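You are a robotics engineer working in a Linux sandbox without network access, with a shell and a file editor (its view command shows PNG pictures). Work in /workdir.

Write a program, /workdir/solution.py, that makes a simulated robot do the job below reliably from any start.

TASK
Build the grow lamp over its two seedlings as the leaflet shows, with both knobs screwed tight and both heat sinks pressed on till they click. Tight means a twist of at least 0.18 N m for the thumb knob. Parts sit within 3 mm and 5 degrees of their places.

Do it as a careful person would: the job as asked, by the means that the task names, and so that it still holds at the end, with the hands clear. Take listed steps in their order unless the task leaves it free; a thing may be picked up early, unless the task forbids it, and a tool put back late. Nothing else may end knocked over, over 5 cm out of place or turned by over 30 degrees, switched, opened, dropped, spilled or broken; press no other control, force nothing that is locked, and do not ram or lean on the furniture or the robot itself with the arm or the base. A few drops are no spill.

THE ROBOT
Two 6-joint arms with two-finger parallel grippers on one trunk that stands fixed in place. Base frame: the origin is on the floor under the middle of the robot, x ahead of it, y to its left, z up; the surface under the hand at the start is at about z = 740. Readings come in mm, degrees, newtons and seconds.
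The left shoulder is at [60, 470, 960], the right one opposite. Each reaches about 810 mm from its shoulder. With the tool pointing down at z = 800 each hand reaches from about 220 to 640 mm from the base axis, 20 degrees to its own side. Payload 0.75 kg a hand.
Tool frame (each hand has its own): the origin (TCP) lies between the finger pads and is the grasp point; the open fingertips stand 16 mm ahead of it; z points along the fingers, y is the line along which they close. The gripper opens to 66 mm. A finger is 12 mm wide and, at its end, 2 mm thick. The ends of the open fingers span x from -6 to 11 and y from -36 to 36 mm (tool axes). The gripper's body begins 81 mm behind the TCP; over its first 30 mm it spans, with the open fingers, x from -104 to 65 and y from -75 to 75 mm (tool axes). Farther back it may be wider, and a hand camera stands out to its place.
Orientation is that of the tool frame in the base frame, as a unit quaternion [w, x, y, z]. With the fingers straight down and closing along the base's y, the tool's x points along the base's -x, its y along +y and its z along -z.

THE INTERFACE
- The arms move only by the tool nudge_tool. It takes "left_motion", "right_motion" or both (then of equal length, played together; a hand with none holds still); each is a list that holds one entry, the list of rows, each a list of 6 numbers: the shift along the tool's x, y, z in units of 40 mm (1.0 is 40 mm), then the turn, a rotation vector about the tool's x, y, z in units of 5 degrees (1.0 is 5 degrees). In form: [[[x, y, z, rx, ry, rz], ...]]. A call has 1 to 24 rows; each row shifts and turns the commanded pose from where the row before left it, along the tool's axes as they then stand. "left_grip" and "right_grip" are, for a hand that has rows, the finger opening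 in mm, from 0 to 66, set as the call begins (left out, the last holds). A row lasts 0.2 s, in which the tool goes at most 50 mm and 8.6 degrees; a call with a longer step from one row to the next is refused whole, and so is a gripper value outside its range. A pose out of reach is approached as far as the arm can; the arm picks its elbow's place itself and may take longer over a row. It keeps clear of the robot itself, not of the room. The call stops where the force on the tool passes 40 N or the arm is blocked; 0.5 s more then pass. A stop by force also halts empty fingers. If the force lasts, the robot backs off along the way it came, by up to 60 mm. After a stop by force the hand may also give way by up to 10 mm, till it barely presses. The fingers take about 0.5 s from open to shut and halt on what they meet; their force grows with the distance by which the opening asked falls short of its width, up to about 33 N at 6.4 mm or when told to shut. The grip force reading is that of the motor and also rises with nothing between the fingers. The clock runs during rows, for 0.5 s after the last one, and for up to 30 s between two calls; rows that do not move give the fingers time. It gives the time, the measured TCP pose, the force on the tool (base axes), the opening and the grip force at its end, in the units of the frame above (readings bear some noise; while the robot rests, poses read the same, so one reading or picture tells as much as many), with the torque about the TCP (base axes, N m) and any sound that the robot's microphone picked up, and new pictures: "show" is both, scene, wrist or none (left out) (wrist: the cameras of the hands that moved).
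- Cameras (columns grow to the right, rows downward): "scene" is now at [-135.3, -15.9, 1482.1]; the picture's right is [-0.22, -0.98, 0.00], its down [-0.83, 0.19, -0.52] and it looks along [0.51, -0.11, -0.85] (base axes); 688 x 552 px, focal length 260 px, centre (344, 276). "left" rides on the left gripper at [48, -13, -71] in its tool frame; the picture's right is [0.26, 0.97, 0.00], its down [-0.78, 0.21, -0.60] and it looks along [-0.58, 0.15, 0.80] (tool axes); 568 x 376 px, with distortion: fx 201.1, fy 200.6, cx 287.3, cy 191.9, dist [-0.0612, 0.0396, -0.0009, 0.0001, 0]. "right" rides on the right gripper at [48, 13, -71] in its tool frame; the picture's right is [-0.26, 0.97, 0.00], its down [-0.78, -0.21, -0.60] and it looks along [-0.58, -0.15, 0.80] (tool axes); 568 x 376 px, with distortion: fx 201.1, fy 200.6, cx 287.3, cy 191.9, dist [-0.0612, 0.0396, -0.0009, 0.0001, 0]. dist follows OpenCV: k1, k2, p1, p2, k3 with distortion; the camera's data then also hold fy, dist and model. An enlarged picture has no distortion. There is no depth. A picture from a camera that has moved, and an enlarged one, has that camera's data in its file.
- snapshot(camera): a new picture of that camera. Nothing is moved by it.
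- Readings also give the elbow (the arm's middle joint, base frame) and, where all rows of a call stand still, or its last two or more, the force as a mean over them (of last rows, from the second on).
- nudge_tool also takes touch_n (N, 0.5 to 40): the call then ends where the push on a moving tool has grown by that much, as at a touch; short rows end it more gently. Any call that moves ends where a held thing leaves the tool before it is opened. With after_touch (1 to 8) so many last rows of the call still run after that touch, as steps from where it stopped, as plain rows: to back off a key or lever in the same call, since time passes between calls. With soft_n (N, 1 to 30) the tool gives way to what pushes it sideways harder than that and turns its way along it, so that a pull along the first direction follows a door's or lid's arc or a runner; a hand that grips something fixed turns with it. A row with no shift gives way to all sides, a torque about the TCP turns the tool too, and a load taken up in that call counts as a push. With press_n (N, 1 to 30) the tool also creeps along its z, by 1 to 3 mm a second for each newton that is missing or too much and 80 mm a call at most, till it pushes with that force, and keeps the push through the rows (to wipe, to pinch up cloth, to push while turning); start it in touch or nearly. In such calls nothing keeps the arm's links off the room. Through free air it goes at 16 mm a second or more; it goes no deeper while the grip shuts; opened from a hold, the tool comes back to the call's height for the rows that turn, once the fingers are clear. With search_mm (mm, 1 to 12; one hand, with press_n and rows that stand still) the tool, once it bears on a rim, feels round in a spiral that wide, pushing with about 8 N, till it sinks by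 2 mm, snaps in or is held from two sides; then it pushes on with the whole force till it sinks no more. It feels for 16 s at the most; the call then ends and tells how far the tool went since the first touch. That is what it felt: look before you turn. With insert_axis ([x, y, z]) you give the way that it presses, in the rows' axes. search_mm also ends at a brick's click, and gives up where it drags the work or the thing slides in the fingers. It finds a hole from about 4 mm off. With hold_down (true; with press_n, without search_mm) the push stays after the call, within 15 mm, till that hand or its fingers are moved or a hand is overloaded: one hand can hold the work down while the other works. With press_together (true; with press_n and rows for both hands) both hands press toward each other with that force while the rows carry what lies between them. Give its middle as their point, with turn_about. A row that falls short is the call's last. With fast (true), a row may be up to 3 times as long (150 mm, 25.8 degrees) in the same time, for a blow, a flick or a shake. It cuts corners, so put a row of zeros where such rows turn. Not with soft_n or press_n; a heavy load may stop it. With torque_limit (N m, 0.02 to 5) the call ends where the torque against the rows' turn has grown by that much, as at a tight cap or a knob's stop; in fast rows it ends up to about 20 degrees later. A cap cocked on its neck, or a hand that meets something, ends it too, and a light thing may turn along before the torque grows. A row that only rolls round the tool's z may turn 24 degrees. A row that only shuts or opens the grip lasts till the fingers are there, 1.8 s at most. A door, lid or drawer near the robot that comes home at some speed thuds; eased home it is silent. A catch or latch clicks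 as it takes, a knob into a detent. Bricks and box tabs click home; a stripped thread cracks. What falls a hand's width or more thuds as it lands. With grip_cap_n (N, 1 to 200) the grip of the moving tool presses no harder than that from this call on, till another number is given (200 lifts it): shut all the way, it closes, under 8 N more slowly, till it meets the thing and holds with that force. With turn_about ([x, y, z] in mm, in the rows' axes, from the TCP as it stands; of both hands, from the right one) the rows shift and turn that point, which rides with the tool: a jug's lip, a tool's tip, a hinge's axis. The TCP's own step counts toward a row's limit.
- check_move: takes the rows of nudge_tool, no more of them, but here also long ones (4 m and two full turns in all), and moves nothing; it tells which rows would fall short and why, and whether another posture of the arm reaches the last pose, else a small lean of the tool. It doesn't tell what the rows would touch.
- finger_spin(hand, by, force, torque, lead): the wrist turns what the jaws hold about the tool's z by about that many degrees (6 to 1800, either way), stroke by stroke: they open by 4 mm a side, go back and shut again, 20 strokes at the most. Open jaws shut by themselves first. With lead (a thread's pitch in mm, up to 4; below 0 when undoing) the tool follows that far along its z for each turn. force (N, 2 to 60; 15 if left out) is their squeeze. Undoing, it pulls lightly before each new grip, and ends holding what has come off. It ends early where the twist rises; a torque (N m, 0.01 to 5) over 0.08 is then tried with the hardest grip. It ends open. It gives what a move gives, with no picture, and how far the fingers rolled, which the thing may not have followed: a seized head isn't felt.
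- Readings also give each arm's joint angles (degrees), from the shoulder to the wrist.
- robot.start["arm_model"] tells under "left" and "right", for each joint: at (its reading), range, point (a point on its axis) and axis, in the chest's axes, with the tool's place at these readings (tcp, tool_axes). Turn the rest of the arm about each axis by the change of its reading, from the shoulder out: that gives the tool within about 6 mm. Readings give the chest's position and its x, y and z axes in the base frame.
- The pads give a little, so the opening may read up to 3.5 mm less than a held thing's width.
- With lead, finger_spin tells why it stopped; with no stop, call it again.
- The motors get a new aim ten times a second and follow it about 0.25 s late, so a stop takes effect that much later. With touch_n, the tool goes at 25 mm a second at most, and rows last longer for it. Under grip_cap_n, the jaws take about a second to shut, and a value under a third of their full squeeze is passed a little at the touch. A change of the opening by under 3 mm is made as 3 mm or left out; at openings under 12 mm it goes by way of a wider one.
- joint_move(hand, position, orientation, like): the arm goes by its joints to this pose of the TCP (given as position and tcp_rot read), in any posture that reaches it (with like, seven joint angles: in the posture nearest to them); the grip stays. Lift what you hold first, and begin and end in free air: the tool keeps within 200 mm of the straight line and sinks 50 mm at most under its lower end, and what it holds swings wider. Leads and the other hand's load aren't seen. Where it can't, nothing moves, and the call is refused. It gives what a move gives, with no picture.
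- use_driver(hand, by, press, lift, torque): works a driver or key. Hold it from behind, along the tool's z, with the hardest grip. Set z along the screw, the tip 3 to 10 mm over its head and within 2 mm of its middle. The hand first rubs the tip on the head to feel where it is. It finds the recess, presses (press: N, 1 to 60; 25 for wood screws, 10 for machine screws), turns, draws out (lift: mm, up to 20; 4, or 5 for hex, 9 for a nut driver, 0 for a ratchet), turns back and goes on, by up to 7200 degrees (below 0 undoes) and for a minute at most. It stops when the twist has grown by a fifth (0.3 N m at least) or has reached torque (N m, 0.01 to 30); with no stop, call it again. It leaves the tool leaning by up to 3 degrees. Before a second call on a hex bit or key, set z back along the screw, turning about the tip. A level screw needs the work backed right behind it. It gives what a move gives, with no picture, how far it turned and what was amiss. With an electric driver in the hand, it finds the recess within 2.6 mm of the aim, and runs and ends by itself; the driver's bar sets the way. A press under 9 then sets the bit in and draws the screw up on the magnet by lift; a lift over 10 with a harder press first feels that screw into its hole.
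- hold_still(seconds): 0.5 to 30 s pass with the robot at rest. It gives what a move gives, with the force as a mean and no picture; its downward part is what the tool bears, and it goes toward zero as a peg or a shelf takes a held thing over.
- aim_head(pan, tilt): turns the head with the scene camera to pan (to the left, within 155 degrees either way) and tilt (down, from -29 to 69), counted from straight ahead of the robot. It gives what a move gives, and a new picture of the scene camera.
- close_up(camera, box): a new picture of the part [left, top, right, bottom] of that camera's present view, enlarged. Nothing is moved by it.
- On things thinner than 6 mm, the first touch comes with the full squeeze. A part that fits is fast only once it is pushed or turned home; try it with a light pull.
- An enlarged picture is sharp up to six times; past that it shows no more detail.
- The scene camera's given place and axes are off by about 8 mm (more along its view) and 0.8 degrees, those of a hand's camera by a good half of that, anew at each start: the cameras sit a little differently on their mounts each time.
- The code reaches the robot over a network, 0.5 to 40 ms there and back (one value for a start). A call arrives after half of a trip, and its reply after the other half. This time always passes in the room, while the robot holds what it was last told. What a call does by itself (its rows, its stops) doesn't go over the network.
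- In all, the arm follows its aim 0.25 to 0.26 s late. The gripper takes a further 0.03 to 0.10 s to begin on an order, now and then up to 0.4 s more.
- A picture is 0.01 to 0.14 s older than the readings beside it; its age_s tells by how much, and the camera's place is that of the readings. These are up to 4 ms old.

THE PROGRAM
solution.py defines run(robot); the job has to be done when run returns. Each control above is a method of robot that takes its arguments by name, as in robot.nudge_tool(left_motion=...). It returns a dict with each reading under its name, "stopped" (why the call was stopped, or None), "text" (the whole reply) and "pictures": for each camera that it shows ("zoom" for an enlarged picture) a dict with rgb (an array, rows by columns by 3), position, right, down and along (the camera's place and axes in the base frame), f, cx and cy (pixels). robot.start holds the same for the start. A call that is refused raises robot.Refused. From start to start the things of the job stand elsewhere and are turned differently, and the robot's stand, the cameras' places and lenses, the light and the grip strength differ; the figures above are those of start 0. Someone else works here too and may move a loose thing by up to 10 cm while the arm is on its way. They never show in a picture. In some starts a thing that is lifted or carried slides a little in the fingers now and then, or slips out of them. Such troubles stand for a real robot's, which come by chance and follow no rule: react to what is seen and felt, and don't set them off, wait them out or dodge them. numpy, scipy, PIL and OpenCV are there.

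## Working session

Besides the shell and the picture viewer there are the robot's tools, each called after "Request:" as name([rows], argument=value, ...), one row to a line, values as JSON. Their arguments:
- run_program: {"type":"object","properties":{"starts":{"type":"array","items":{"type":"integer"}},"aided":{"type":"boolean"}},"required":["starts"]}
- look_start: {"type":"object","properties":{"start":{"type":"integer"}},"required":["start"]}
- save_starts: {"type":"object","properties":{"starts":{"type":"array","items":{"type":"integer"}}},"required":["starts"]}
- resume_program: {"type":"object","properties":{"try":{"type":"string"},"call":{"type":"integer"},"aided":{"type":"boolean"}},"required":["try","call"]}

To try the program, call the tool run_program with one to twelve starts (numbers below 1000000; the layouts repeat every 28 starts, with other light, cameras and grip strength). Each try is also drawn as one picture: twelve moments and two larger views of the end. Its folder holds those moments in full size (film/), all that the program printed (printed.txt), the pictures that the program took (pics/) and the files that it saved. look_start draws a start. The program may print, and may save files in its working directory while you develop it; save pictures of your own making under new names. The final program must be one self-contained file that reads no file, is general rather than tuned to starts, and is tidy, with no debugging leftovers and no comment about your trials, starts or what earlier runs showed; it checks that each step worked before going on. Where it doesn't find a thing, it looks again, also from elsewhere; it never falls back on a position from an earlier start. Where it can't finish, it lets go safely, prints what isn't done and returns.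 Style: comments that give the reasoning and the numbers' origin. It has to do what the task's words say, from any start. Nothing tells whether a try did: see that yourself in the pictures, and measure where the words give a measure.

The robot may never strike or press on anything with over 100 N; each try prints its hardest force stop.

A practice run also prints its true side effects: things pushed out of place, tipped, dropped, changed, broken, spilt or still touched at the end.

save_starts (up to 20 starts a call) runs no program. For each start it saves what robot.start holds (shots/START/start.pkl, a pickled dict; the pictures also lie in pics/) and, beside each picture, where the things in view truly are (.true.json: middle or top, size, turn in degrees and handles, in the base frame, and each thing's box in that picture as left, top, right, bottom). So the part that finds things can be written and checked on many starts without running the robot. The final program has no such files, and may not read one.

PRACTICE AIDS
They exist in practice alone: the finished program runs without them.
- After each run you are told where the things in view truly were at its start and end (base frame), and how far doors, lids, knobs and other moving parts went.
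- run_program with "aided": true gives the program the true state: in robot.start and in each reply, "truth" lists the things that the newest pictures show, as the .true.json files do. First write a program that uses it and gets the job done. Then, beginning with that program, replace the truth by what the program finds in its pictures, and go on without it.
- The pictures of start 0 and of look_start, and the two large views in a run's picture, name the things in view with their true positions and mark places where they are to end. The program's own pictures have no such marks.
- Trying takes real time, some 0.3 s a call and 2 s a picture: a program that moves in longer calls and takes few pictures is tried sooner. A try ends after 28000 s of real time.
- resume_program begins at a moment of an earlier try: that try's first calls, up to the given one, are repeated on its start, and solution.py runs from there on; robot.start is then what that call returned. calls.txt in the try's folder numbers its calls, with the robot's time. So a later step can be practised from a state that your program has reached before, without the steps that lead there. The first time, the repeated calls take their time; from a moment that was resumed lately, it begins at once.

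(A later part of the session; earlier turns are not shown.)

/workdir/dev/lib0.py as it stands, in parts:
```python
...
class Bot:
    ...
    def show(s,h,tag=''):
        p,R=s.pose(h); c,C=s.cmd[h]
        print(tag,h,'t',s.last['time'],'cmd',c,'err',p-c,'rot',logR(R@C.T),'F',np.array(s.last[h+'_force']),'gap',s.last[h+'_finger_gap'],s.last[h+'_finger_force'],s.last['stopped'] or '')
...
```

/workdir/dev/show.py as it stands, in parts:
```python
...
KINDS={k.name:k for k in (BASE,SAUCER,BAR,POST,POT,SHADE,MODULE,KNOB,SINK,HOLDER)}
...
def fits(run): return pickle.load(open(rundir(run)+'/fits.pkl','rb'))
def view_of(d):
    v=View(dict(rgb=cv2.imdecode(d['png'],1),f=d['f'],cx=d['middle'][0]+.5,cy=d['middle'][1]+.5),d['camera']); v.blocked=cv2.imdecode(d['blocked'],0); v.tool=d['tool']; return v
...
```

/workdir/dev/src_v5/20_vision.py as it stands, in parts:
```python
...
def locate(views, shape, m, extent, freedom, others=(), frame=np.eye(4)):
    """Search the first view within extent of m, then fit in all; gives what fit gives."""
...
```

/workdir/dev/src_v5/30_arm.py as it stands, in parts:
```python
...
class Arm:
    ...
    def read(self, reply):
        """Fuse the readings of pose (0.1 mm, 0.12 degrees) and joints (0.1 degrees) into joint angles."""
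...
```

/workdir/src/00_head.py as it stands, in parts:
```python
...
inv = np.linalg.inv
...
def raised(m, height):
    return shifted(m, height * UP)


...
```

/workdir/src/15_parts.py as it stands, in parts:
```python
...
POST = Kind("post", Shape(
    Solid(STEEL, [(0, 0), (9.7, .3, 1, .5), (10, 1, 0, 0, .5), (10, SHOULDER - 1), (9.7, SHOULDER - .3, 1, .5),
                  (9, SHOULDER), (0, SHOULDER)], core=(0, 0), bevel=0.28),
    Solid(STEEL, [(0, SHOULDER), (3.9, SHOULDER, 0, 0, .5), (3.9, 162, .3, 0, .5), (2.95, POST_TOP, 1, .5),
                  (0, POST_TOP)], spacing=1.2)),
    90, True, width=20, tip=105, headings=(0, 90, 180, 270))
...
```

View /workdir/pics/a.png

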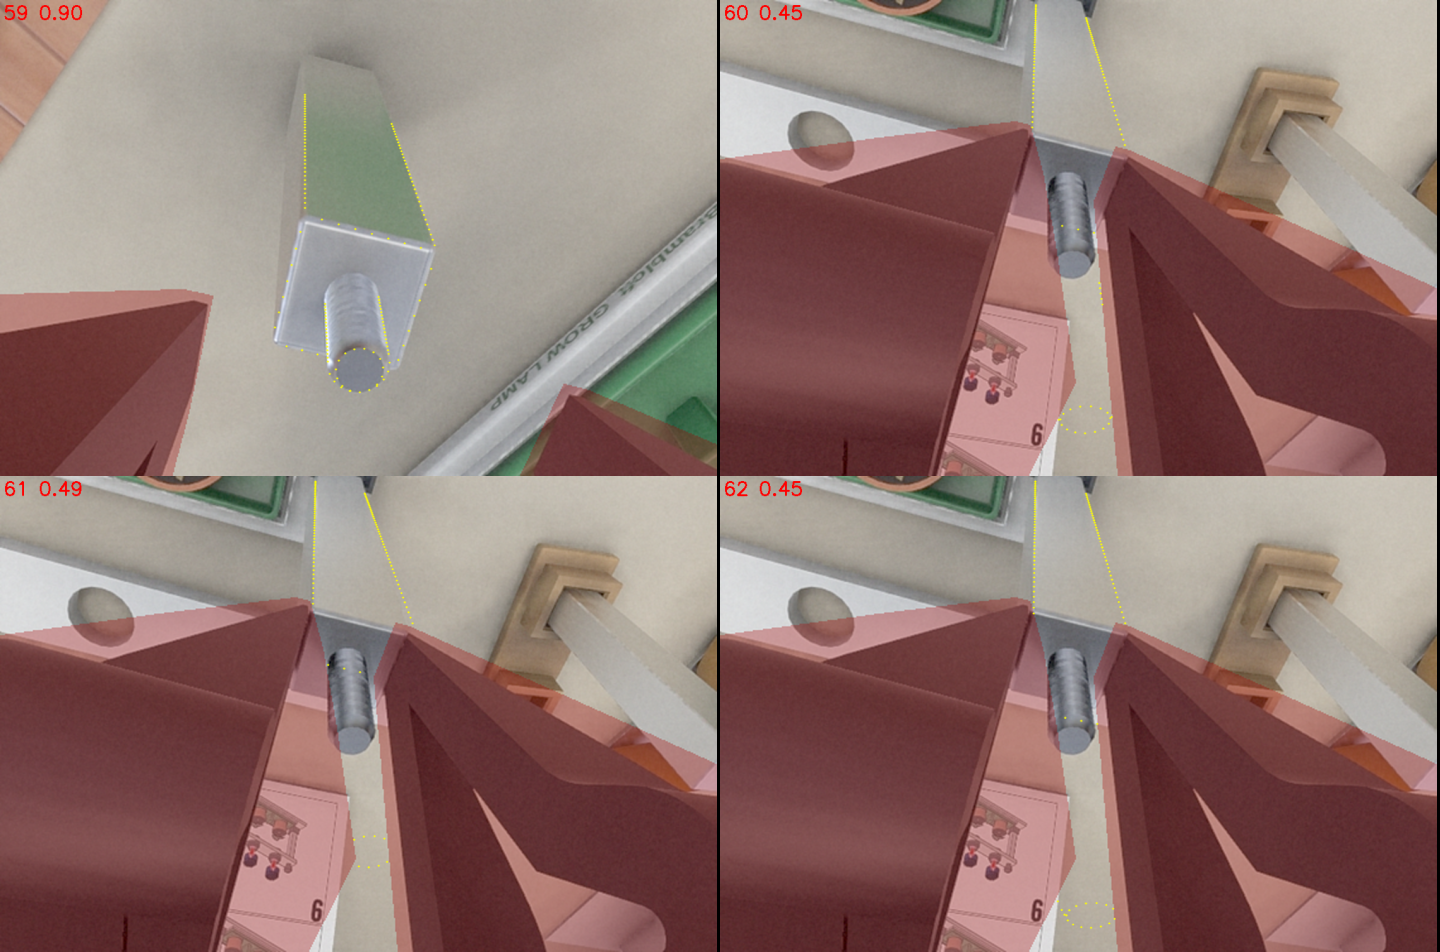

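```bash
cd /workdir; cat > dev/s1.py <<'E'
import sys; sys.argv=sys.argv[:1]+sys.argv[1:]
exec(open('/workdir/dev/show.py').read().split("if __name__")[0])
import time
kindname=sys.argv[1]; kind=KINDS[kindname]
for run in sys.argv[2:]:
  F=fits(run); last=None
  for i,d in enumerate(F):
    if d['kind']!=kindname or d['args'] is None or tuple(d['args'][:5])!=(3,2.5,2,0,3): continue
    v=view_of(d); m=d['ref']; out=[]; t=time.time()
    for slide in range(-6,int(kind.height-kind.tip if kind is not POST else 35)+1,6):
        f,share,_=locate([v],kind.shape,raised(m,-slide),(3,2,3.5,0,3,d['args'][5]),(3,2,3,1,5,3 if kind.symmetry else .01),frame=inv(raised(m,-slide))@m@d['frame'])
        out.append('%3.0f:%.2f'%((m-f)[2,3],share))
    print(run,i,'%.2f'%d['result'][1],' '.join(out),'%.1fs'%(time.time()-t),flush=True)
E
export OMP_NUM_THREADS=1; python3 dev/s1.py post 028_start20 028_start13 028_start11 | head -40
```

```text
028_start20 53 0.88  -3:0.66   1:0.88   3:0.87  11:0.73  16:0.78  21:0.67  28:0.61 0.8s
028_start20 60 0.45  -5:0.49   0:0.44   8:0.52  13:0.52  20:0.57  26:0.80  28:0.81 0.7s
028_start20 76 0.62  -4:0.59  -1:0.58   4:0.67  14:0.59  21:0.86  24:0.87  26:0.83 0.8s
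028_start20 80 0.27  -4:0.20  -0:0.23   5:0.27  12:0.22  20:0.33  24:0.34  29:0.31 0.7s
028_start20 83 0.22  -5:0.20  -0:0.23   7:0.19  13:0.20  20:0.30  22:0.30  31:0.39 0.7s
028_start20 86 0.20  -6:0.22   1:0.23   6:0.24  13:0.25  19:0.36  23:0.29  29:0.34 0.8s
028_start20 89 0.21  -4:0.16   1:0.19   6:0.21  13:0.21  20:0.34  23:0.31  32:0.32 0.7s
028_start20 92 0.20  -4:0.10   1:0.20   6:0.18  13:0.19  19:0.22  23:0.28  30:0.21 0.7s
028_start20 95 0.29  -6:0.21  -1:0.24   6:0.30  12:0.20  19:0.25  24:0.31  29:0.39 0.8s
028_start20 98 0.19  -7:0.18   0:0.21   4:0.22  12:0.15  20:0.21  24:0.23  30:0.27 0.7s
028_start20 102 0.03  -6:0.03  -0:0.06   4:0.06  13:0.18  19:0.23  24:0.16  31:0.30 0.7s
028_start20 107 0.13  -6:0.12   0:0.19   6:0.19  13:0.17  19:0.30  24:0.33  30:0.23 0.8s
028_start20 110 0.18  -5:0.16   1:0.18   6:0.28  13:0.20  19:0.27  24:0.35  29:0.30 0.8s
028_start20 113 0.25  -5:0.19  -1:0.23   6:0.26  14:0.26  20:0.26  23:0.25  29:0.27 0.7s
028_start20 116 0.18  -5:0.16   2:0.25   5:0.23  14:0.20  21:0.34  23:0.34  30:0.28 0.7s
028_start20 119 0.12  -5:0.14   2:0.17   6:0.19  13:0.09  19:0.20  23:0.22  30:0.32 0.8s
028_start20 122 0.21  -5:0.19   0:0.24   6:0.24  14:0.23  18:0.27  22:0.36  30:0.31 0.7s
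028_start20 125 0.15  -5:0.19   1:0.20   6:0.16  13:0.18  18:0.17  23:0.21  30:0.26 0.8s
028_start20 129 0.05  -6:0.05  -2:0.03   5:0.08  11:0.08  18:0.17  24:0.14  30:0.26 0.7s
028_start20 134 0.21  -4:0.20  -0:0.18   5:0.26  12:0.20  20:0.28  22:0.29  31:0.38 0.8s
028_start20 137 0.19  -6:0.19  -0:0.18   6:0.27  13:0.23  19:0.40  22:0.39  30:0.36 0.8s
028_start20 140 0.21  -4:0.21   1:0.17   6:0.28  13:0.19  19:0.34  25:0.32  29:0.31 0.7s
028_start20 143 0.22  -4:0.15   1:0.17   7:0.21  13:0.19  21:0.34  23:0.33  30:0.28 0.7s
028_start20 146 0.23  -4:0.20  -0:0.22   7:0.26  13:0.20  20:0.28  23:0.34  30:0.28 0.8s
028_start20 149 0.21  -5:0.18   1:0.22   7:0.20  13:0.17  20:0.33  24:0.24  30:0.27 0.7s
028_start20 152 0.14  -6:0.19   1:0.17   6:0.16  13:0.18  19:0.17  24:0.26  30:0.30 0.7s
028_start20 156 0.05  -6:0.03   2:0.06   5:0.05  11:0.03  18:0.19  25:0.22  31:0.27 0.8s
028_start20 161 0.25  -4:0.15   1:0.20   6:0.22  11:0.15  20:0.24  22:0.27  29:0.26 0.7s
028_start20 164 0.20  -5:0.16   1:0.21   7:0.28  13:0.19  20:0.31  24:0.27  29:0.33 0.8s
028_start20 167 0.22  -5:0.17  -1:0.19   6:0.31  13:0.19  20:0.27  22:0.31  30:0.29 0.7s
028_start20 170 0.19  -4:0.13   2:0.22   6:0.22  13:0.20  21:0.26  23:0.24  29:0.27 0.7s
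028_start20 173 0.22  -6:0.22  -1:0.19   6:0.23  13:0.20  20:0.32  23:0.23  30:0.29 0.7s
028_start20 176 0.17  -4:0.18  -0:0.20   7:0.27  11:0.18  19:0.27  23:0.32  29:0.28 0.7s
028_start20 179 0.23  -8:0.16   3:0.24   6:0.22  10:0.14  19:0.29  23:0.22  31:0.31 0.8s
028_start13 56 0.91  -3:0.58   1:0.83   2:0.83  11:0.68  15:0.62  22:0.57  28:0.54 0.6s
028_start13 60 0.62  -8:0.67   1:0.68  10:0.71  14:0.76  21:0.90  22:0.91  28:0.75 0.6s
028_start11 70 0.91  -4:0.72  -1:0.90   5:0.67  10:0.69  14:0.58  23:0.55  27:0.49 0.7s
028_start11 72 0.94  -2:0.77  -1:0.94   6:0.72   9:0.72  16:0.62  24:0.68  28:0.63 0.7s
028_start11 75 0.74  -2:0.86   0:0.72   3:0.66  11:0.65  16:0.58  23:0.54  28:0.42 0.6s
028_start11 78 0.90  -4:0.71  -0:0.84   2:0.82   8:0.71  16:0.62  25:0.50  29:0.50 0.5s
```

```bash
cd /workdir; export OMP_NUM_THREADS=1; for k in saucer pot bar knob; do echo == $k; python3 dev/s1.py $k 028_start12 028_start27 028_start15| head -12; done > /tmp/a.txt & for k in shade "light module" "heat sink"; do echo == $k; python3 dev/s1.py "$k" 028_start27 028_start11 | head -12; done > /tmp/b.txt; wait; cat /tmp/a.txt /tmp/b.txt
```

```text
== saucer
028_start12 43 0.60  -2:0.42   4:0.68   5:0.73   8:0.63  15:0.58 0.7s
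028_start12 46 0.57  -4:0.46   4:0.68   6:0.72   8:0.64  16:0.56 0.6s
028_start27 43 0.76  -2:0.66  -0:0.75   3:0.55  10:0.51  14:0.46 0.6s
028_start15 43 0.68  -2:0.60  -1:0.65   2:0.65  10:0.55  14:0.48 0.7s
== pot
028_start12 81 0.62  -2:0.46   1:0.60   4:0.41  11:0.39  17:0.29  20:0.29  28:0.22  34:0.14  40:0.17 1.0s
028_start27 51 0.63  -2:0.33   1:0.69   2:0.51  14:0.28  14:0.24  24:0.16  31:0.15  35:0.15  42:0.06 1.1s
028_start27 56 0.53  -3:0.53   0:0.53   4:0.36  11:0.32  18:0.24  21:0.21  29:0.21  37:0.22  42:0.20 0.9s
028_start27 61 0.59  -1:0.56   1:0.59   1:0.61  11:0.33  15:0.28  23:0.27  29:0.20  34:0.19  40:0.19 1.0s
028_start15 48 0.56  -6:0.39   1:0.55   2:0.44  12:0.25  17:0.26  24:0.21  29:0.22  34:0.25  40:0.23 0.9s
028_start15 54 0.67  -6:0.42   0:0.67   2:0.49  11:0.33  16:0.22  21:0.19  30:0.16  33:0.17  44:0.13 1.1s
== bar
028_start27 81 0.85  -0:0.78  -0:0.87   1:0.77  12:0.28 0.5s
028_start27 83 0.87  -0:0.86  -0:0.87   1:0.77  12:0.24 0.4s
028_start27 85 0.89  -2:0.62  -0:0.89   1:0.75   9:0.38 0.4s
028_start15 72 0.76  -1:0.29   2:0.75   3:0.75  11:0.33 0.4s
028_start15 74 0.41  -1:0.29   4:0.62   5:0.78   9:0.40 0.4s
028_start15 77 0.79  -1:0.53   0:0.79   0:0.73   7:0.24 0.4s
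028_start15 78 0.81  -1:0.51   0:0.79   1:0.70   7:0.22 0.4s
028_start15 79 0.78  -1:0.50   0:0.80   1:0.63   7:0.22 0.4s
028_start15 80 0.79  -1:0.47   0:0.79   1:0.63   7:0.22 0.4s
028_start15 81 0.78  -1:0.49   0:0.78   1:0.67   7:0.25 0.4s
028_start15 82 0.81  -1:0.50   0:0.81   2:0.57   7:0.24 0.4s
028_start15 83 0.77  -1:0.55   0:0.77   1:0.59   7:0.26 0.4s
== knob
028_start27 67 0.84  -0:0.85  -0:0.84  -0:0.84   6:0.38 1.1s
028_start27 88 0.81  -0:0.80  -0:0.81  -0:0.81  11:0.18 1.2s
028_start27 90 0.81  -0:0.81  -0:0.81  -0:0.80   7:0.19 1.2s
028_start27 91 0.82   0:0.80   0:0.82   0:0.82   8:0.27 1.2s
028_start27 92 0.80   0:0.81   0:0.81   0:0.80   7:0.28 1.1s
028_start27 94 0.82  -0:0.82  -0:0.82  -0:0.82  11:0.27 1.1s
028_start27 96 0.83  -0:0.83  -0:0.83   0:0.83   9:0.29 1.2s
028_start27 97 0.84  -0:0.84   0:0.84   0:0.84   9:0.31 1.1s
028_start27 98 0.83  -0:0.83  -0:0.83  -0:0.83   5:0.29 1.2s
028_start15 116 0.75  -1:0.74  -1:0.75  -0:0.76  10:0.28 1.0s
028_start15 119 0.73  -0:0.73  -0:0.73   0:0.73   5:0.32 1.2s
028_start15 121 0.78  -0:0.78  -0:0.78  -0:0.78   9:0.27 1.1s
== shade
028_start27 47 0.81  -1:0.81  -1:0.81   8:0.29   8:0.26 0.7s
028_start27 100 0.87  -1:0.53   0:0.87   1:0.66  12:0.15 0.6s
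028_start27 104 0.74  -0:0.74  -0:0.74   4:0.38   8:0.25 0.6s
028_start27 106 0.79   0:0.78   0:0.79   3:0.37   8:0.20 0.6s
028_start27 107 0.78  -0:0.78   0:0.78   1:0.40   8:0.22 0.5s
028_start27 108 0.79  -0:0.79  -0:0.79   1:0.45   9:0.21 0.5s
028_start27 109 0.81  -0:0.81   0:0.81   2:0.35   9:0.22 0.5s
028_start11 183 0.85   0:0.85   0:0.85   0:0.85   9:0.18 0.5s
028_start11 185 0.84  -0:0.84  -0:0.84   4:0.38   8:0.20 0.5s
028_start11 188 0.88   0:0.88   0:0.88   3:0.46   9:0.17 0.5s
== light module
028_start27 112 0.94  -0:0.94  -0:0.94   0:0.77 0.6s
028_start27 116 0.95  -0:0.95  -0:0.95  -0:0.96 0.6s
028_start27 119 0.96  -0:0.96  -0:0.96  -0:0.96 0.6s
028_start27 121 0.96  -0:0.96  -0:0.96  -0:0.96 0.6s
028_start11 63 0.97  -0:0.97  -0:0.97  -0:0.97 0.6s
028_start11 192 0.95  -0:0.95  -0:0.95  -0:0.95 0.6s
028_start11 196 0.95  -0:0.95  -0:0.95  -0:0.95 0.6s
028_start11 198 0.96  -3:0.50  -0:0.96  -0:0.96 0.6s
== heat sink
028_start27 124 0.98  -1:0.71  -0:0.98  -0:0.98   5:0.32  14:0.17  24:0.13 1.9s
028_start27 128 0.96  -1:0.96  -1:0.96  -1:0.96   6:0.28  14:0.30  22:0.19 1.6s
028_start11 201 0.96  -1:0.96  -1:0.96   1:0.49   5:0.31  17:0.17  19:0.15 1.6s
028_start11 205 0.97  -0:0.97  -0:0.97  -0:0.97  12:0.30  16:0.22  22:0.25 1.7sTraceback (most recent call last):
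  File "/workdir/dev/s1.py", line 13, in <module>
    print(run,i,'%.2f'%d['result'][1],' '.join(out),'%.1fs'%(time.time()-t),flush=True)
    ~~~~~^^^^^^^^^^^^^^^^^^^^^^^^^^^^^^^^^^^^^^^^^^^^^^^^^^^^^^^^^^^^^^^^^^^^^^^^^^^^^^
BrokenPipeError: [Errno 32] Broken pipe
Exception ignored on flushing sys.stdout:
BrokenPipeError: [Errno 32] Broken pipe
Traceback (most recent call last):
  File "/workdir/dev/s1.py", line 13, in <module>
    print(run,i,'%.2f'%d['result'][1],' '.join(out),'%.1fs'%(time.time()-t),flush=True)
    ~~~~~^^^^^^^^^^^^^^^^^^^^^^^^^^^^^^^^^^^^^^^^^^^^^^^^^^^^^^^^^^^^^^^^^^^^^^^^^^^^^^
BrokenPipeError: [Errno 32] Broken pipe
Exception ignored on flushing sys.stdout:
BrokenPipeError: [Errno 32] Broken pipe
```

```bash
cd /workdir; grep -n -B3 -A40 -m1 "fit#60 " runs/028_start20/out.txt | cut -c1-170; sed -n '/fit#76 /,/fit#83 /p' runs/028_start20/out.txt | cut -c1-170
```

```text
185- 152   255     line z892.6 err [-3.5  0.5 -4.2] [0.5 0.3 0. ] F [-0.8, 1.1, -6.2] 19.0
186- 152   255   put L place[490 132 755] (270,0,0)
187- 154   261     line z919.4 err [ 2.2 -0.6  5.8] [-0.6 -0.6  0. ] F [15.5, -11.6, 7.3] 19.0
188: 155   261     fit#60 post 0.45 [510.32 131.12 805.39] yaw 90.4 tilt 1.7 d [ 1.7  0.   0.7 -0.5 -2.3 -0.1]
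189- 155   261     fit#61 post 0.49 [510.88 131.06 802.26] yaw 90.5 tilt 0.2 d [ 4.4  0.5 -2.4 -0.7 -0.6 -0.1]
190- 155   261     fit#62 post 0.45 [510.05 130.96 806.75] yaw 91.3 tilt 2.5 d [ 0.5 -0.8  2.   0.  -3.1  0.7]
191- 156   261     fit#63 base 0.85 [492.01  15.36 739.97] yaw 90.6 tilt 0.4 d [ 1.4 -0.9 -0.5  0.3 -0.   0.1]
192- 157   263       line z916.3 err [5.7 2.4 8.7] [-0.3 -1.2 -0.1] F [12.8, -11.3, 6.7] 19.0
193- 158   264       line z912.3 err [ 6.  -0.7 11.4] [-1.  -1.3 -0.2] F [7.7, -7.9, 23.3] 19.0
194- 162   270       glide 4 err [ 0.3 -4.8  4.7] [-0.7 -0.2 -0.1]
195- 163   271       line z898.3 err [ 0.4 -4.6  6.2] [-0.6 -0.2 -0.1] F [-6.4, 1.4, 33.4] 19.2
196- 164   272       line z894.3 err [ 1.9 -3.4  7.5] [-0.7 -0.4  0. ] F [-4.6, -0.3, 33.7] 19.5
197- 165   273       line z890.3 err [ 3.2 -2.6  8.1] [-0.8 -0.6  0. ] F [-1.9, -2.7, 34.6] 19.2
198- 166   274       line z886.3 err [ 3.2 -2.7  8.4] [-0.8 -0.6 -0.1] F [-3.0, -1.9, 34.5] 19.3
199- 167   275       line z882.3 err [ 3.3 -2.9  8.2] [-0.8 -0.6 -0.1] F [-2.6, -2.1, 34.2] 19.3
200- 168   276       line z875.3 err [ 1.1 -3.8  4.1] [-0.5 -0.1 -0.1] F [-8.5, 1.3, 32.8] 19.5
201- 169   277       line z871.3 err [ 1.2 -3.8  5.6] [-0.5 -0.2 -0.1] F [-5.0, -0.4, 33.6] 19.3
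202- 170   278       line z867.3 err [ 1.5 -3.4  5.7] [-0.4 -0.2 -0.2] F [-3.6, -2.8, 35.1] 19.5
203- 170   278     tap L place[491 133 755] [491.  133.6 874.8] -> -1.85
204- 170   278   let_go L post
205- 172   280     grip (40,) 40.0 0.1
206- 173   282     line z918.6 err [ -7.5   1.5 -36.5] [2.4 3.3 0.2] F [-5.8, 5.0, -3.3] 40.0
207- 174   282     fit#64 post 0.31 [491.89 128.28 753.63] yaw 90.4 tilt 0.7 d [-2.1 -4.6  2.6  0.2  0.2  0.1]
208- 174   282     forget post[487 130 751]
209- 174   282     TROUBLE the post is not seen where it was put
210- 174   282   recover
211- 176   284     grip (52.0,) 52.1 0.0
212- 177   286     line z924.0 err [ -4.7   1.4 -30.2] [2.3 2.8 0.2] F [-14.6, 10.4, -1.8] 52.1
213- 177   286     survey [478.51 139.95 883.99]
214- 185   291       stock#3 gone () new () missing (post)
215- 187   298       line z1044.1 err [  3.2  -0.7 -14.1] [1.  1.7 0.3] F [-2.3, 1.8, -1.5] 52.1
216- 188   298       fit#65 post 0.00 [596.27 279.7  750.  ] yaw 96.6 tilt 0.0 d [ 0.  0.  0.  0.  0. -0.]
217- 188   298       stock#4 gone () new () missing (post)
218- 191   307       fit#66 post 0.38 [590.96 277.15 750.  ] yaw 96.6 tilt 0.0 d [-1.9  5.6  0.  -0.   0.  -0. ]
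219- 191   307       stock#5 gone () new () missing (post)
220- 194   314       fit#67 post 0.33 [600.67 285.51 750.  ] yaw 96.6 tilt 0.0 d [ 5.3 -5.   0.   0.   0.  -0. ]
221- 194   314       stock#6 gone () new () missing (post)
222- 198   324       fit#68 post 0.08 [595.93 284.26 750.  ] yaw 96.6 tilt 0.0 d [ 4.6 -0.2  0.   0.  -0.   0. ]
223- 198   324       stock#7 gone () new () missing (post)
224- 202   335       line z957.0 err [-0.3  0.8 -2.6] [0.3 0.1 0.2] F [-11.7, 5.7, -1.3] 52.1
225- 203   335       fit#69 post 0.06 [592.6  281.37 750.  ] yaw 96.6 tilt 0.0 d [ 2.1  3.4  0.  -0.   0.   0. ]
226- 203   335       stock#8 gone () new () missing (post)
227- 206   344       fit#70 post 0.49 [590.62 284.12 750.  ] yaw 96.6 tilt 0.0 d [ 5.   5.1  0.   0.  -0.  -0. ]
228- 206   344       stock#9 gone () new () missing (post)
 230   398     fit#76 post 0.62 [517.3  133.04 802.04] yaw 91.1 tilt 0.7 d [ 0.5 -0.4  0.6  0.1  0.5  0.4]
 230   398     fit#77 post 0.61 [516.9  132.86 804.59] yaw 91.1 tilt 0.7 d [ 0.3 -0.5  3.1  0.2  0.2  0.4]
 230   398     fit#78 post 0.58 [515.29 131.35 799.12] yaw 90.6 tilt 0.7 d [ 2.1  0.9 -2.4  0.3  0.3 -0.1]
 231   398     fit#79 base 0.88 [492.03  15.56 739.41] yaw 90.5 tilt 0.7 d [ 0.  -0.3  0.   0.1 -0.3 -0.1]
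 232   400       line z917.0 err [ 2.2  3.  -2.9] [ 0.3 -0.1  0.3] F [17.8, -11.6, 1.8] 19.0
 233   401       line z913.0 err [-0.8 -0.8 -5.9] [0.2 0.5 0.2] F [8.0, -5.5, 3.5] 19.0
 237   408       glide 4 err [0.8 0.5 0.9] [-0.  -0.1  0.2]
 238   409       line z899.0 err [0.8 0.6 0.4] [-0.1 -0.2  0.3] F [3.8, -2.5, 3.5] 19.0
 239   410       line z895.0 err [0.4 0.5 1.4] [-0.1 -0.1  0.3] F [3.3, -2.3, 6.0] 19.0
 240   410       line z891.0 err [ 1.6 -0.5  5. ] [-0.4 -0.3  0.3] F [8.8, -8.3, 13.3] 19.0
 240   410     tap L place[491 133 755] [490.9 133.5 875.5] -> 20.45
 241   412     line z910.9 err [-2.9  0.2 -1.6] [0.3 0.3 0.2] F [1.9, -1.3, -5.5] 19.0
 242   412     fit#80 post 0.27 [494.88 131.34 787.91] yaw 90.7 tilt 2.9 d [ 0.7  2.6 -1.2 -0.   2.8 -0.3]
 242   412     fit#81 post 0.19 [493.44 132.11 788.94] yaw 91.1 tilt 0.2 d [-3.1  1.8 -0.   0.   0.1  0.1]
 242   412     fit#82 post 0.22 [495.22 133.41 788.45] yaw 90.8 tilt 2.8 d [ 0.1  0.6 -0.7 -0.   2.7 -0.2]
 245   417       glide 3 err [-0.1 -0.5 -0.3] [-0.3  0.1 -0.1]
 246   418       line z899.0 err [0.4 0.6 1.1] [-0.1  0.  -0.1] F [1.6, -0.6, 3.3] 19.0
 247   419       line z895.0 err [-0.1  0.7  1.2] [-0.   0.  -0.1] F [3.3, -3.6, 7.8] 19.0
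 248   420       line z891.0 err [1.4 0.4 4.7] [-0.2 -0.2 -0.2] F [7.1, -6.3, 15.8] 19.0
 248   420     tap L place[491 133 755] [490.1 134.2 875.5] -> 20.20
 249   421     line z911.0 err [-1.8  0.3 -1.2] [0.2 0.4 0.1] F [-1.1, 0.8, -6.1] 19.0
 250   421     fit#83 post 0.22 [490.72 132.32 789.6 ] yaw 90.6 tilt 0.2 d [-0.2  2.2  0.1  0.3 -0.   0.2]
```

```bash
cd /workdir; export OMP_NUM_THREADS=1; sed -n '/stock#9 /,/fit#76 /p' runs/028_start20/out.txt | cut -c1-150; sed -n '/fit#58 /,/fit#60 /p' runs/028_start20/out.txt | cut -c1-150; sed -n '/fit#58 /,/fit#61 /p' runs/028_start13/out.txt | cut -c1-150; python3 dev/show.py 028_start20 75 76 80 92
```

```text
 206   344       stock#9 gone () new () missing (post)
 209   352       fit#71 post 0.10 [596.44 279.59 750.  ] yaw 96.6 tilt 0.0 d [-0.1 -0.2 -0.  -0.  -0.  -0. ]
 209   352       stock#10 gone () new () missing (post)
 212   359       fit#72 post 0.00 [596.27 279.7  750.  ] yaw 96.6 tilt 0.0 d [ 0.  0.  0.  0.  0. -0.]
 212   359       stock#11 gone () new () missing (post)
 216   369       fit#73 post 0.00 [596.27 279.7  750.  ] yaw 96.6 tilt 0.0 d [ 0.  0.  0.  0.  0. -0.]
 216   369       stock#12 gone () new () missing (post)
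 219   378       fit#74 post 0.00 [596.27 279.7  750.  ] yaw 96.6 tilt 0.0 d [ 0.  0.  0.  0.  0. -0.]
 219   378       stock#13 gone () new () missing (post)
 219   378   plan post[533 271 750] place[491 133 755] -> (0.72,L,(270,0,0),place[491 133 755],(270,0,0))
 219   378   pick L post[533 271 750] (270,0,0)
 222   386     fit#75 post 0.85 [531.97 271.52 751.08] yaw 97.7 tilt 0.3 d [ 0.6  0.9  1.1  0.3  0.  -2.2]
 224   389     glide 2 err [0.9 0.2 0.9] [-0.2  0.1 -0.2]
 225   391     line z876.1 err [-0.5  0.6 -0.2] [-0.1 -0.1 -0.1] F [2.3, -0.8, 3.8] 40.0
 226   392     line z872.1 err [-0.3  0.7  1.3] [-0.1 -0.1 -0.1] F [2.4, -1.9, 3.5] 40.0
 227   394     grip (0, 200, 4) 19.0 33.4
 228   395     line z902.1 err [-2.   0.7 -4.6] [0.3 0.6 0. ] F [-1.4, 1.2, -6.6] 19.0
 228   395   put L place[491 133 755] (270,0,0)
 230   398     fit#76 post 0.62 [517.3  133.04 802.04] yaw 91.1 tilt 0.7 d [ 0.5 -0.4  0.6  0.1  0.5  0.4]
 142   236     fit#58 pot 0.85 [490.19 -38.14 757.74] yaw 0.6 tilt 0.2 d [-2.6  3.  -6.8  0.8  0.2 -0. ]
 142   236   sits L pot[490 -38 758] place[490 -37 759] -> True
 142   236     miss [-1.1 -0.6 -1.6] tilt 0.2 yaw -0.2 true None
 142   236 CHECKPOINT 3 call 142
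 142   236 open_up
 142   236 mount post place[490 132 755]
 142   236   plan post[345   1 742] place[490 132 755] -> (0.47,L,(270,0,0),place[490 132 755],(270,0,0))
 142   236   plan post[533 271 750] place[490 132 755] -> (0.72,L,(270,0,0),place[490 132 755],(270,0,0))
 142   236   pick L post[345   1 742] (270,0,0)
 144   242     fit#59 post 0.90 [345.38   0.85 742.12] yaw 27.1 tilt 0.2 d [ 0.3 -0.3 -0.1 -0.1 -0.  -0.9]
 148   249     glide 4 err [ 1.7 -0.8  0.1] [-0.2 -0.2  0.1]
 149   251     line z867.1 err [ 0.1 -0.6  0.4] [-0.1 -0.2 -0.3] F [0.6, -2.7, 3.4] 40.0
 150   252     line z863.1 err [-1.6 -0.5 -0.4] [ 0.1 -0.1 -0.3] F [0.1, -1.0, 3.8] 40.0
 151   254     grip (0, 200, 4) 19.0 33.3
 152   255     line z892.6 err [-3.5  0.5 -4.2] [0.5 0.3 0. ] F [-0.8, 1.1, -6.2] 19.0
 152   255   put L place[490 132 755] (270,0,0)
 154   261     line z919.4 err [ 2.2 -0.6  5.8] [-0.6 -0.6  0. ] F [15.5, -11.6, 7.3] 19.0
 155   261     fit#60 post 0.45 [510.32 131.12 805.39] yaw 90.4 tilt 1.7 d [ 1.7  0.   0.7 -0.5 -2.3 -0.1]
 153   258     fit#58 post 0.81 [437.47  49.29 757.75] yaw 1.7 tilt 0.3 d [ 0.5 -1.  -3.2 -0.3 -0.3 -0.1]
 153   258   sits L post[437  49 758] place[437  49 755] -> True
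 153   258     miss [ 0.2 -0.   2.8] tilt 0.3 yaw -0.1 true None
 153   258 CHECKPOINT 4 call 153
 153   258 mount post place[ 445 -187  754]
 153   258   plan post[569 163 750] place[ 445 -187  754] -> (8.47,L,(270,10,0),spot[340 -20 740],(270,10,0))
 153   258   pick L post[569 163 750] (270,10,0)
 155   264     fit#59 post 0.81 [568.8  162.45 750.86] yaw 94.4 tilt 0.3 d [-0.2  0.5  0.9  0.3  0.   0.8]
 157   268     glide 2 err [-0.7 -0.8  1.8] [-0.1  0.2 -0.1]
 158   270     line z876.7 err [0.8 1.7 0.4] [-0.2 -0.1  0.2] F [4.0, -2.6, 3.6] 40.1
 159   271     line z872.7 err [-0.8  2.  -2.5] [0.2 0.4 0.2] F [-5.3, 5.2, 1.1] 40.1
 160   272     line z872.7 err [-1.   2.  -2.9] [0.3 0.5 0.2] F [-16.2, 10.9, -1.6] 40.1
 161   273     grip (0, 200, 4) 19.2 33.2
 162   275     line z899.7 err [-1.1  0.8 -1.8] [0.1 0.1 0.3] F [-1.2, -0.1, -6.3] 19.2
 162   275   put L spot[340 -20 740] (270,10,0)
 165   281     fit#60 post 0.62 [339.33 -23.62 766.18] yaw 44.8 tilt 1.6 d [ 2.   1.8 -1.1  0.3  1.4 -0. ]
 165   281     fit#61 post 0.69 [341.89 -24.29 766.57] yaw 45.2 tilt 1.0 d [-1.4  0.1 -0.6  0.5  0.8  0.4]
```

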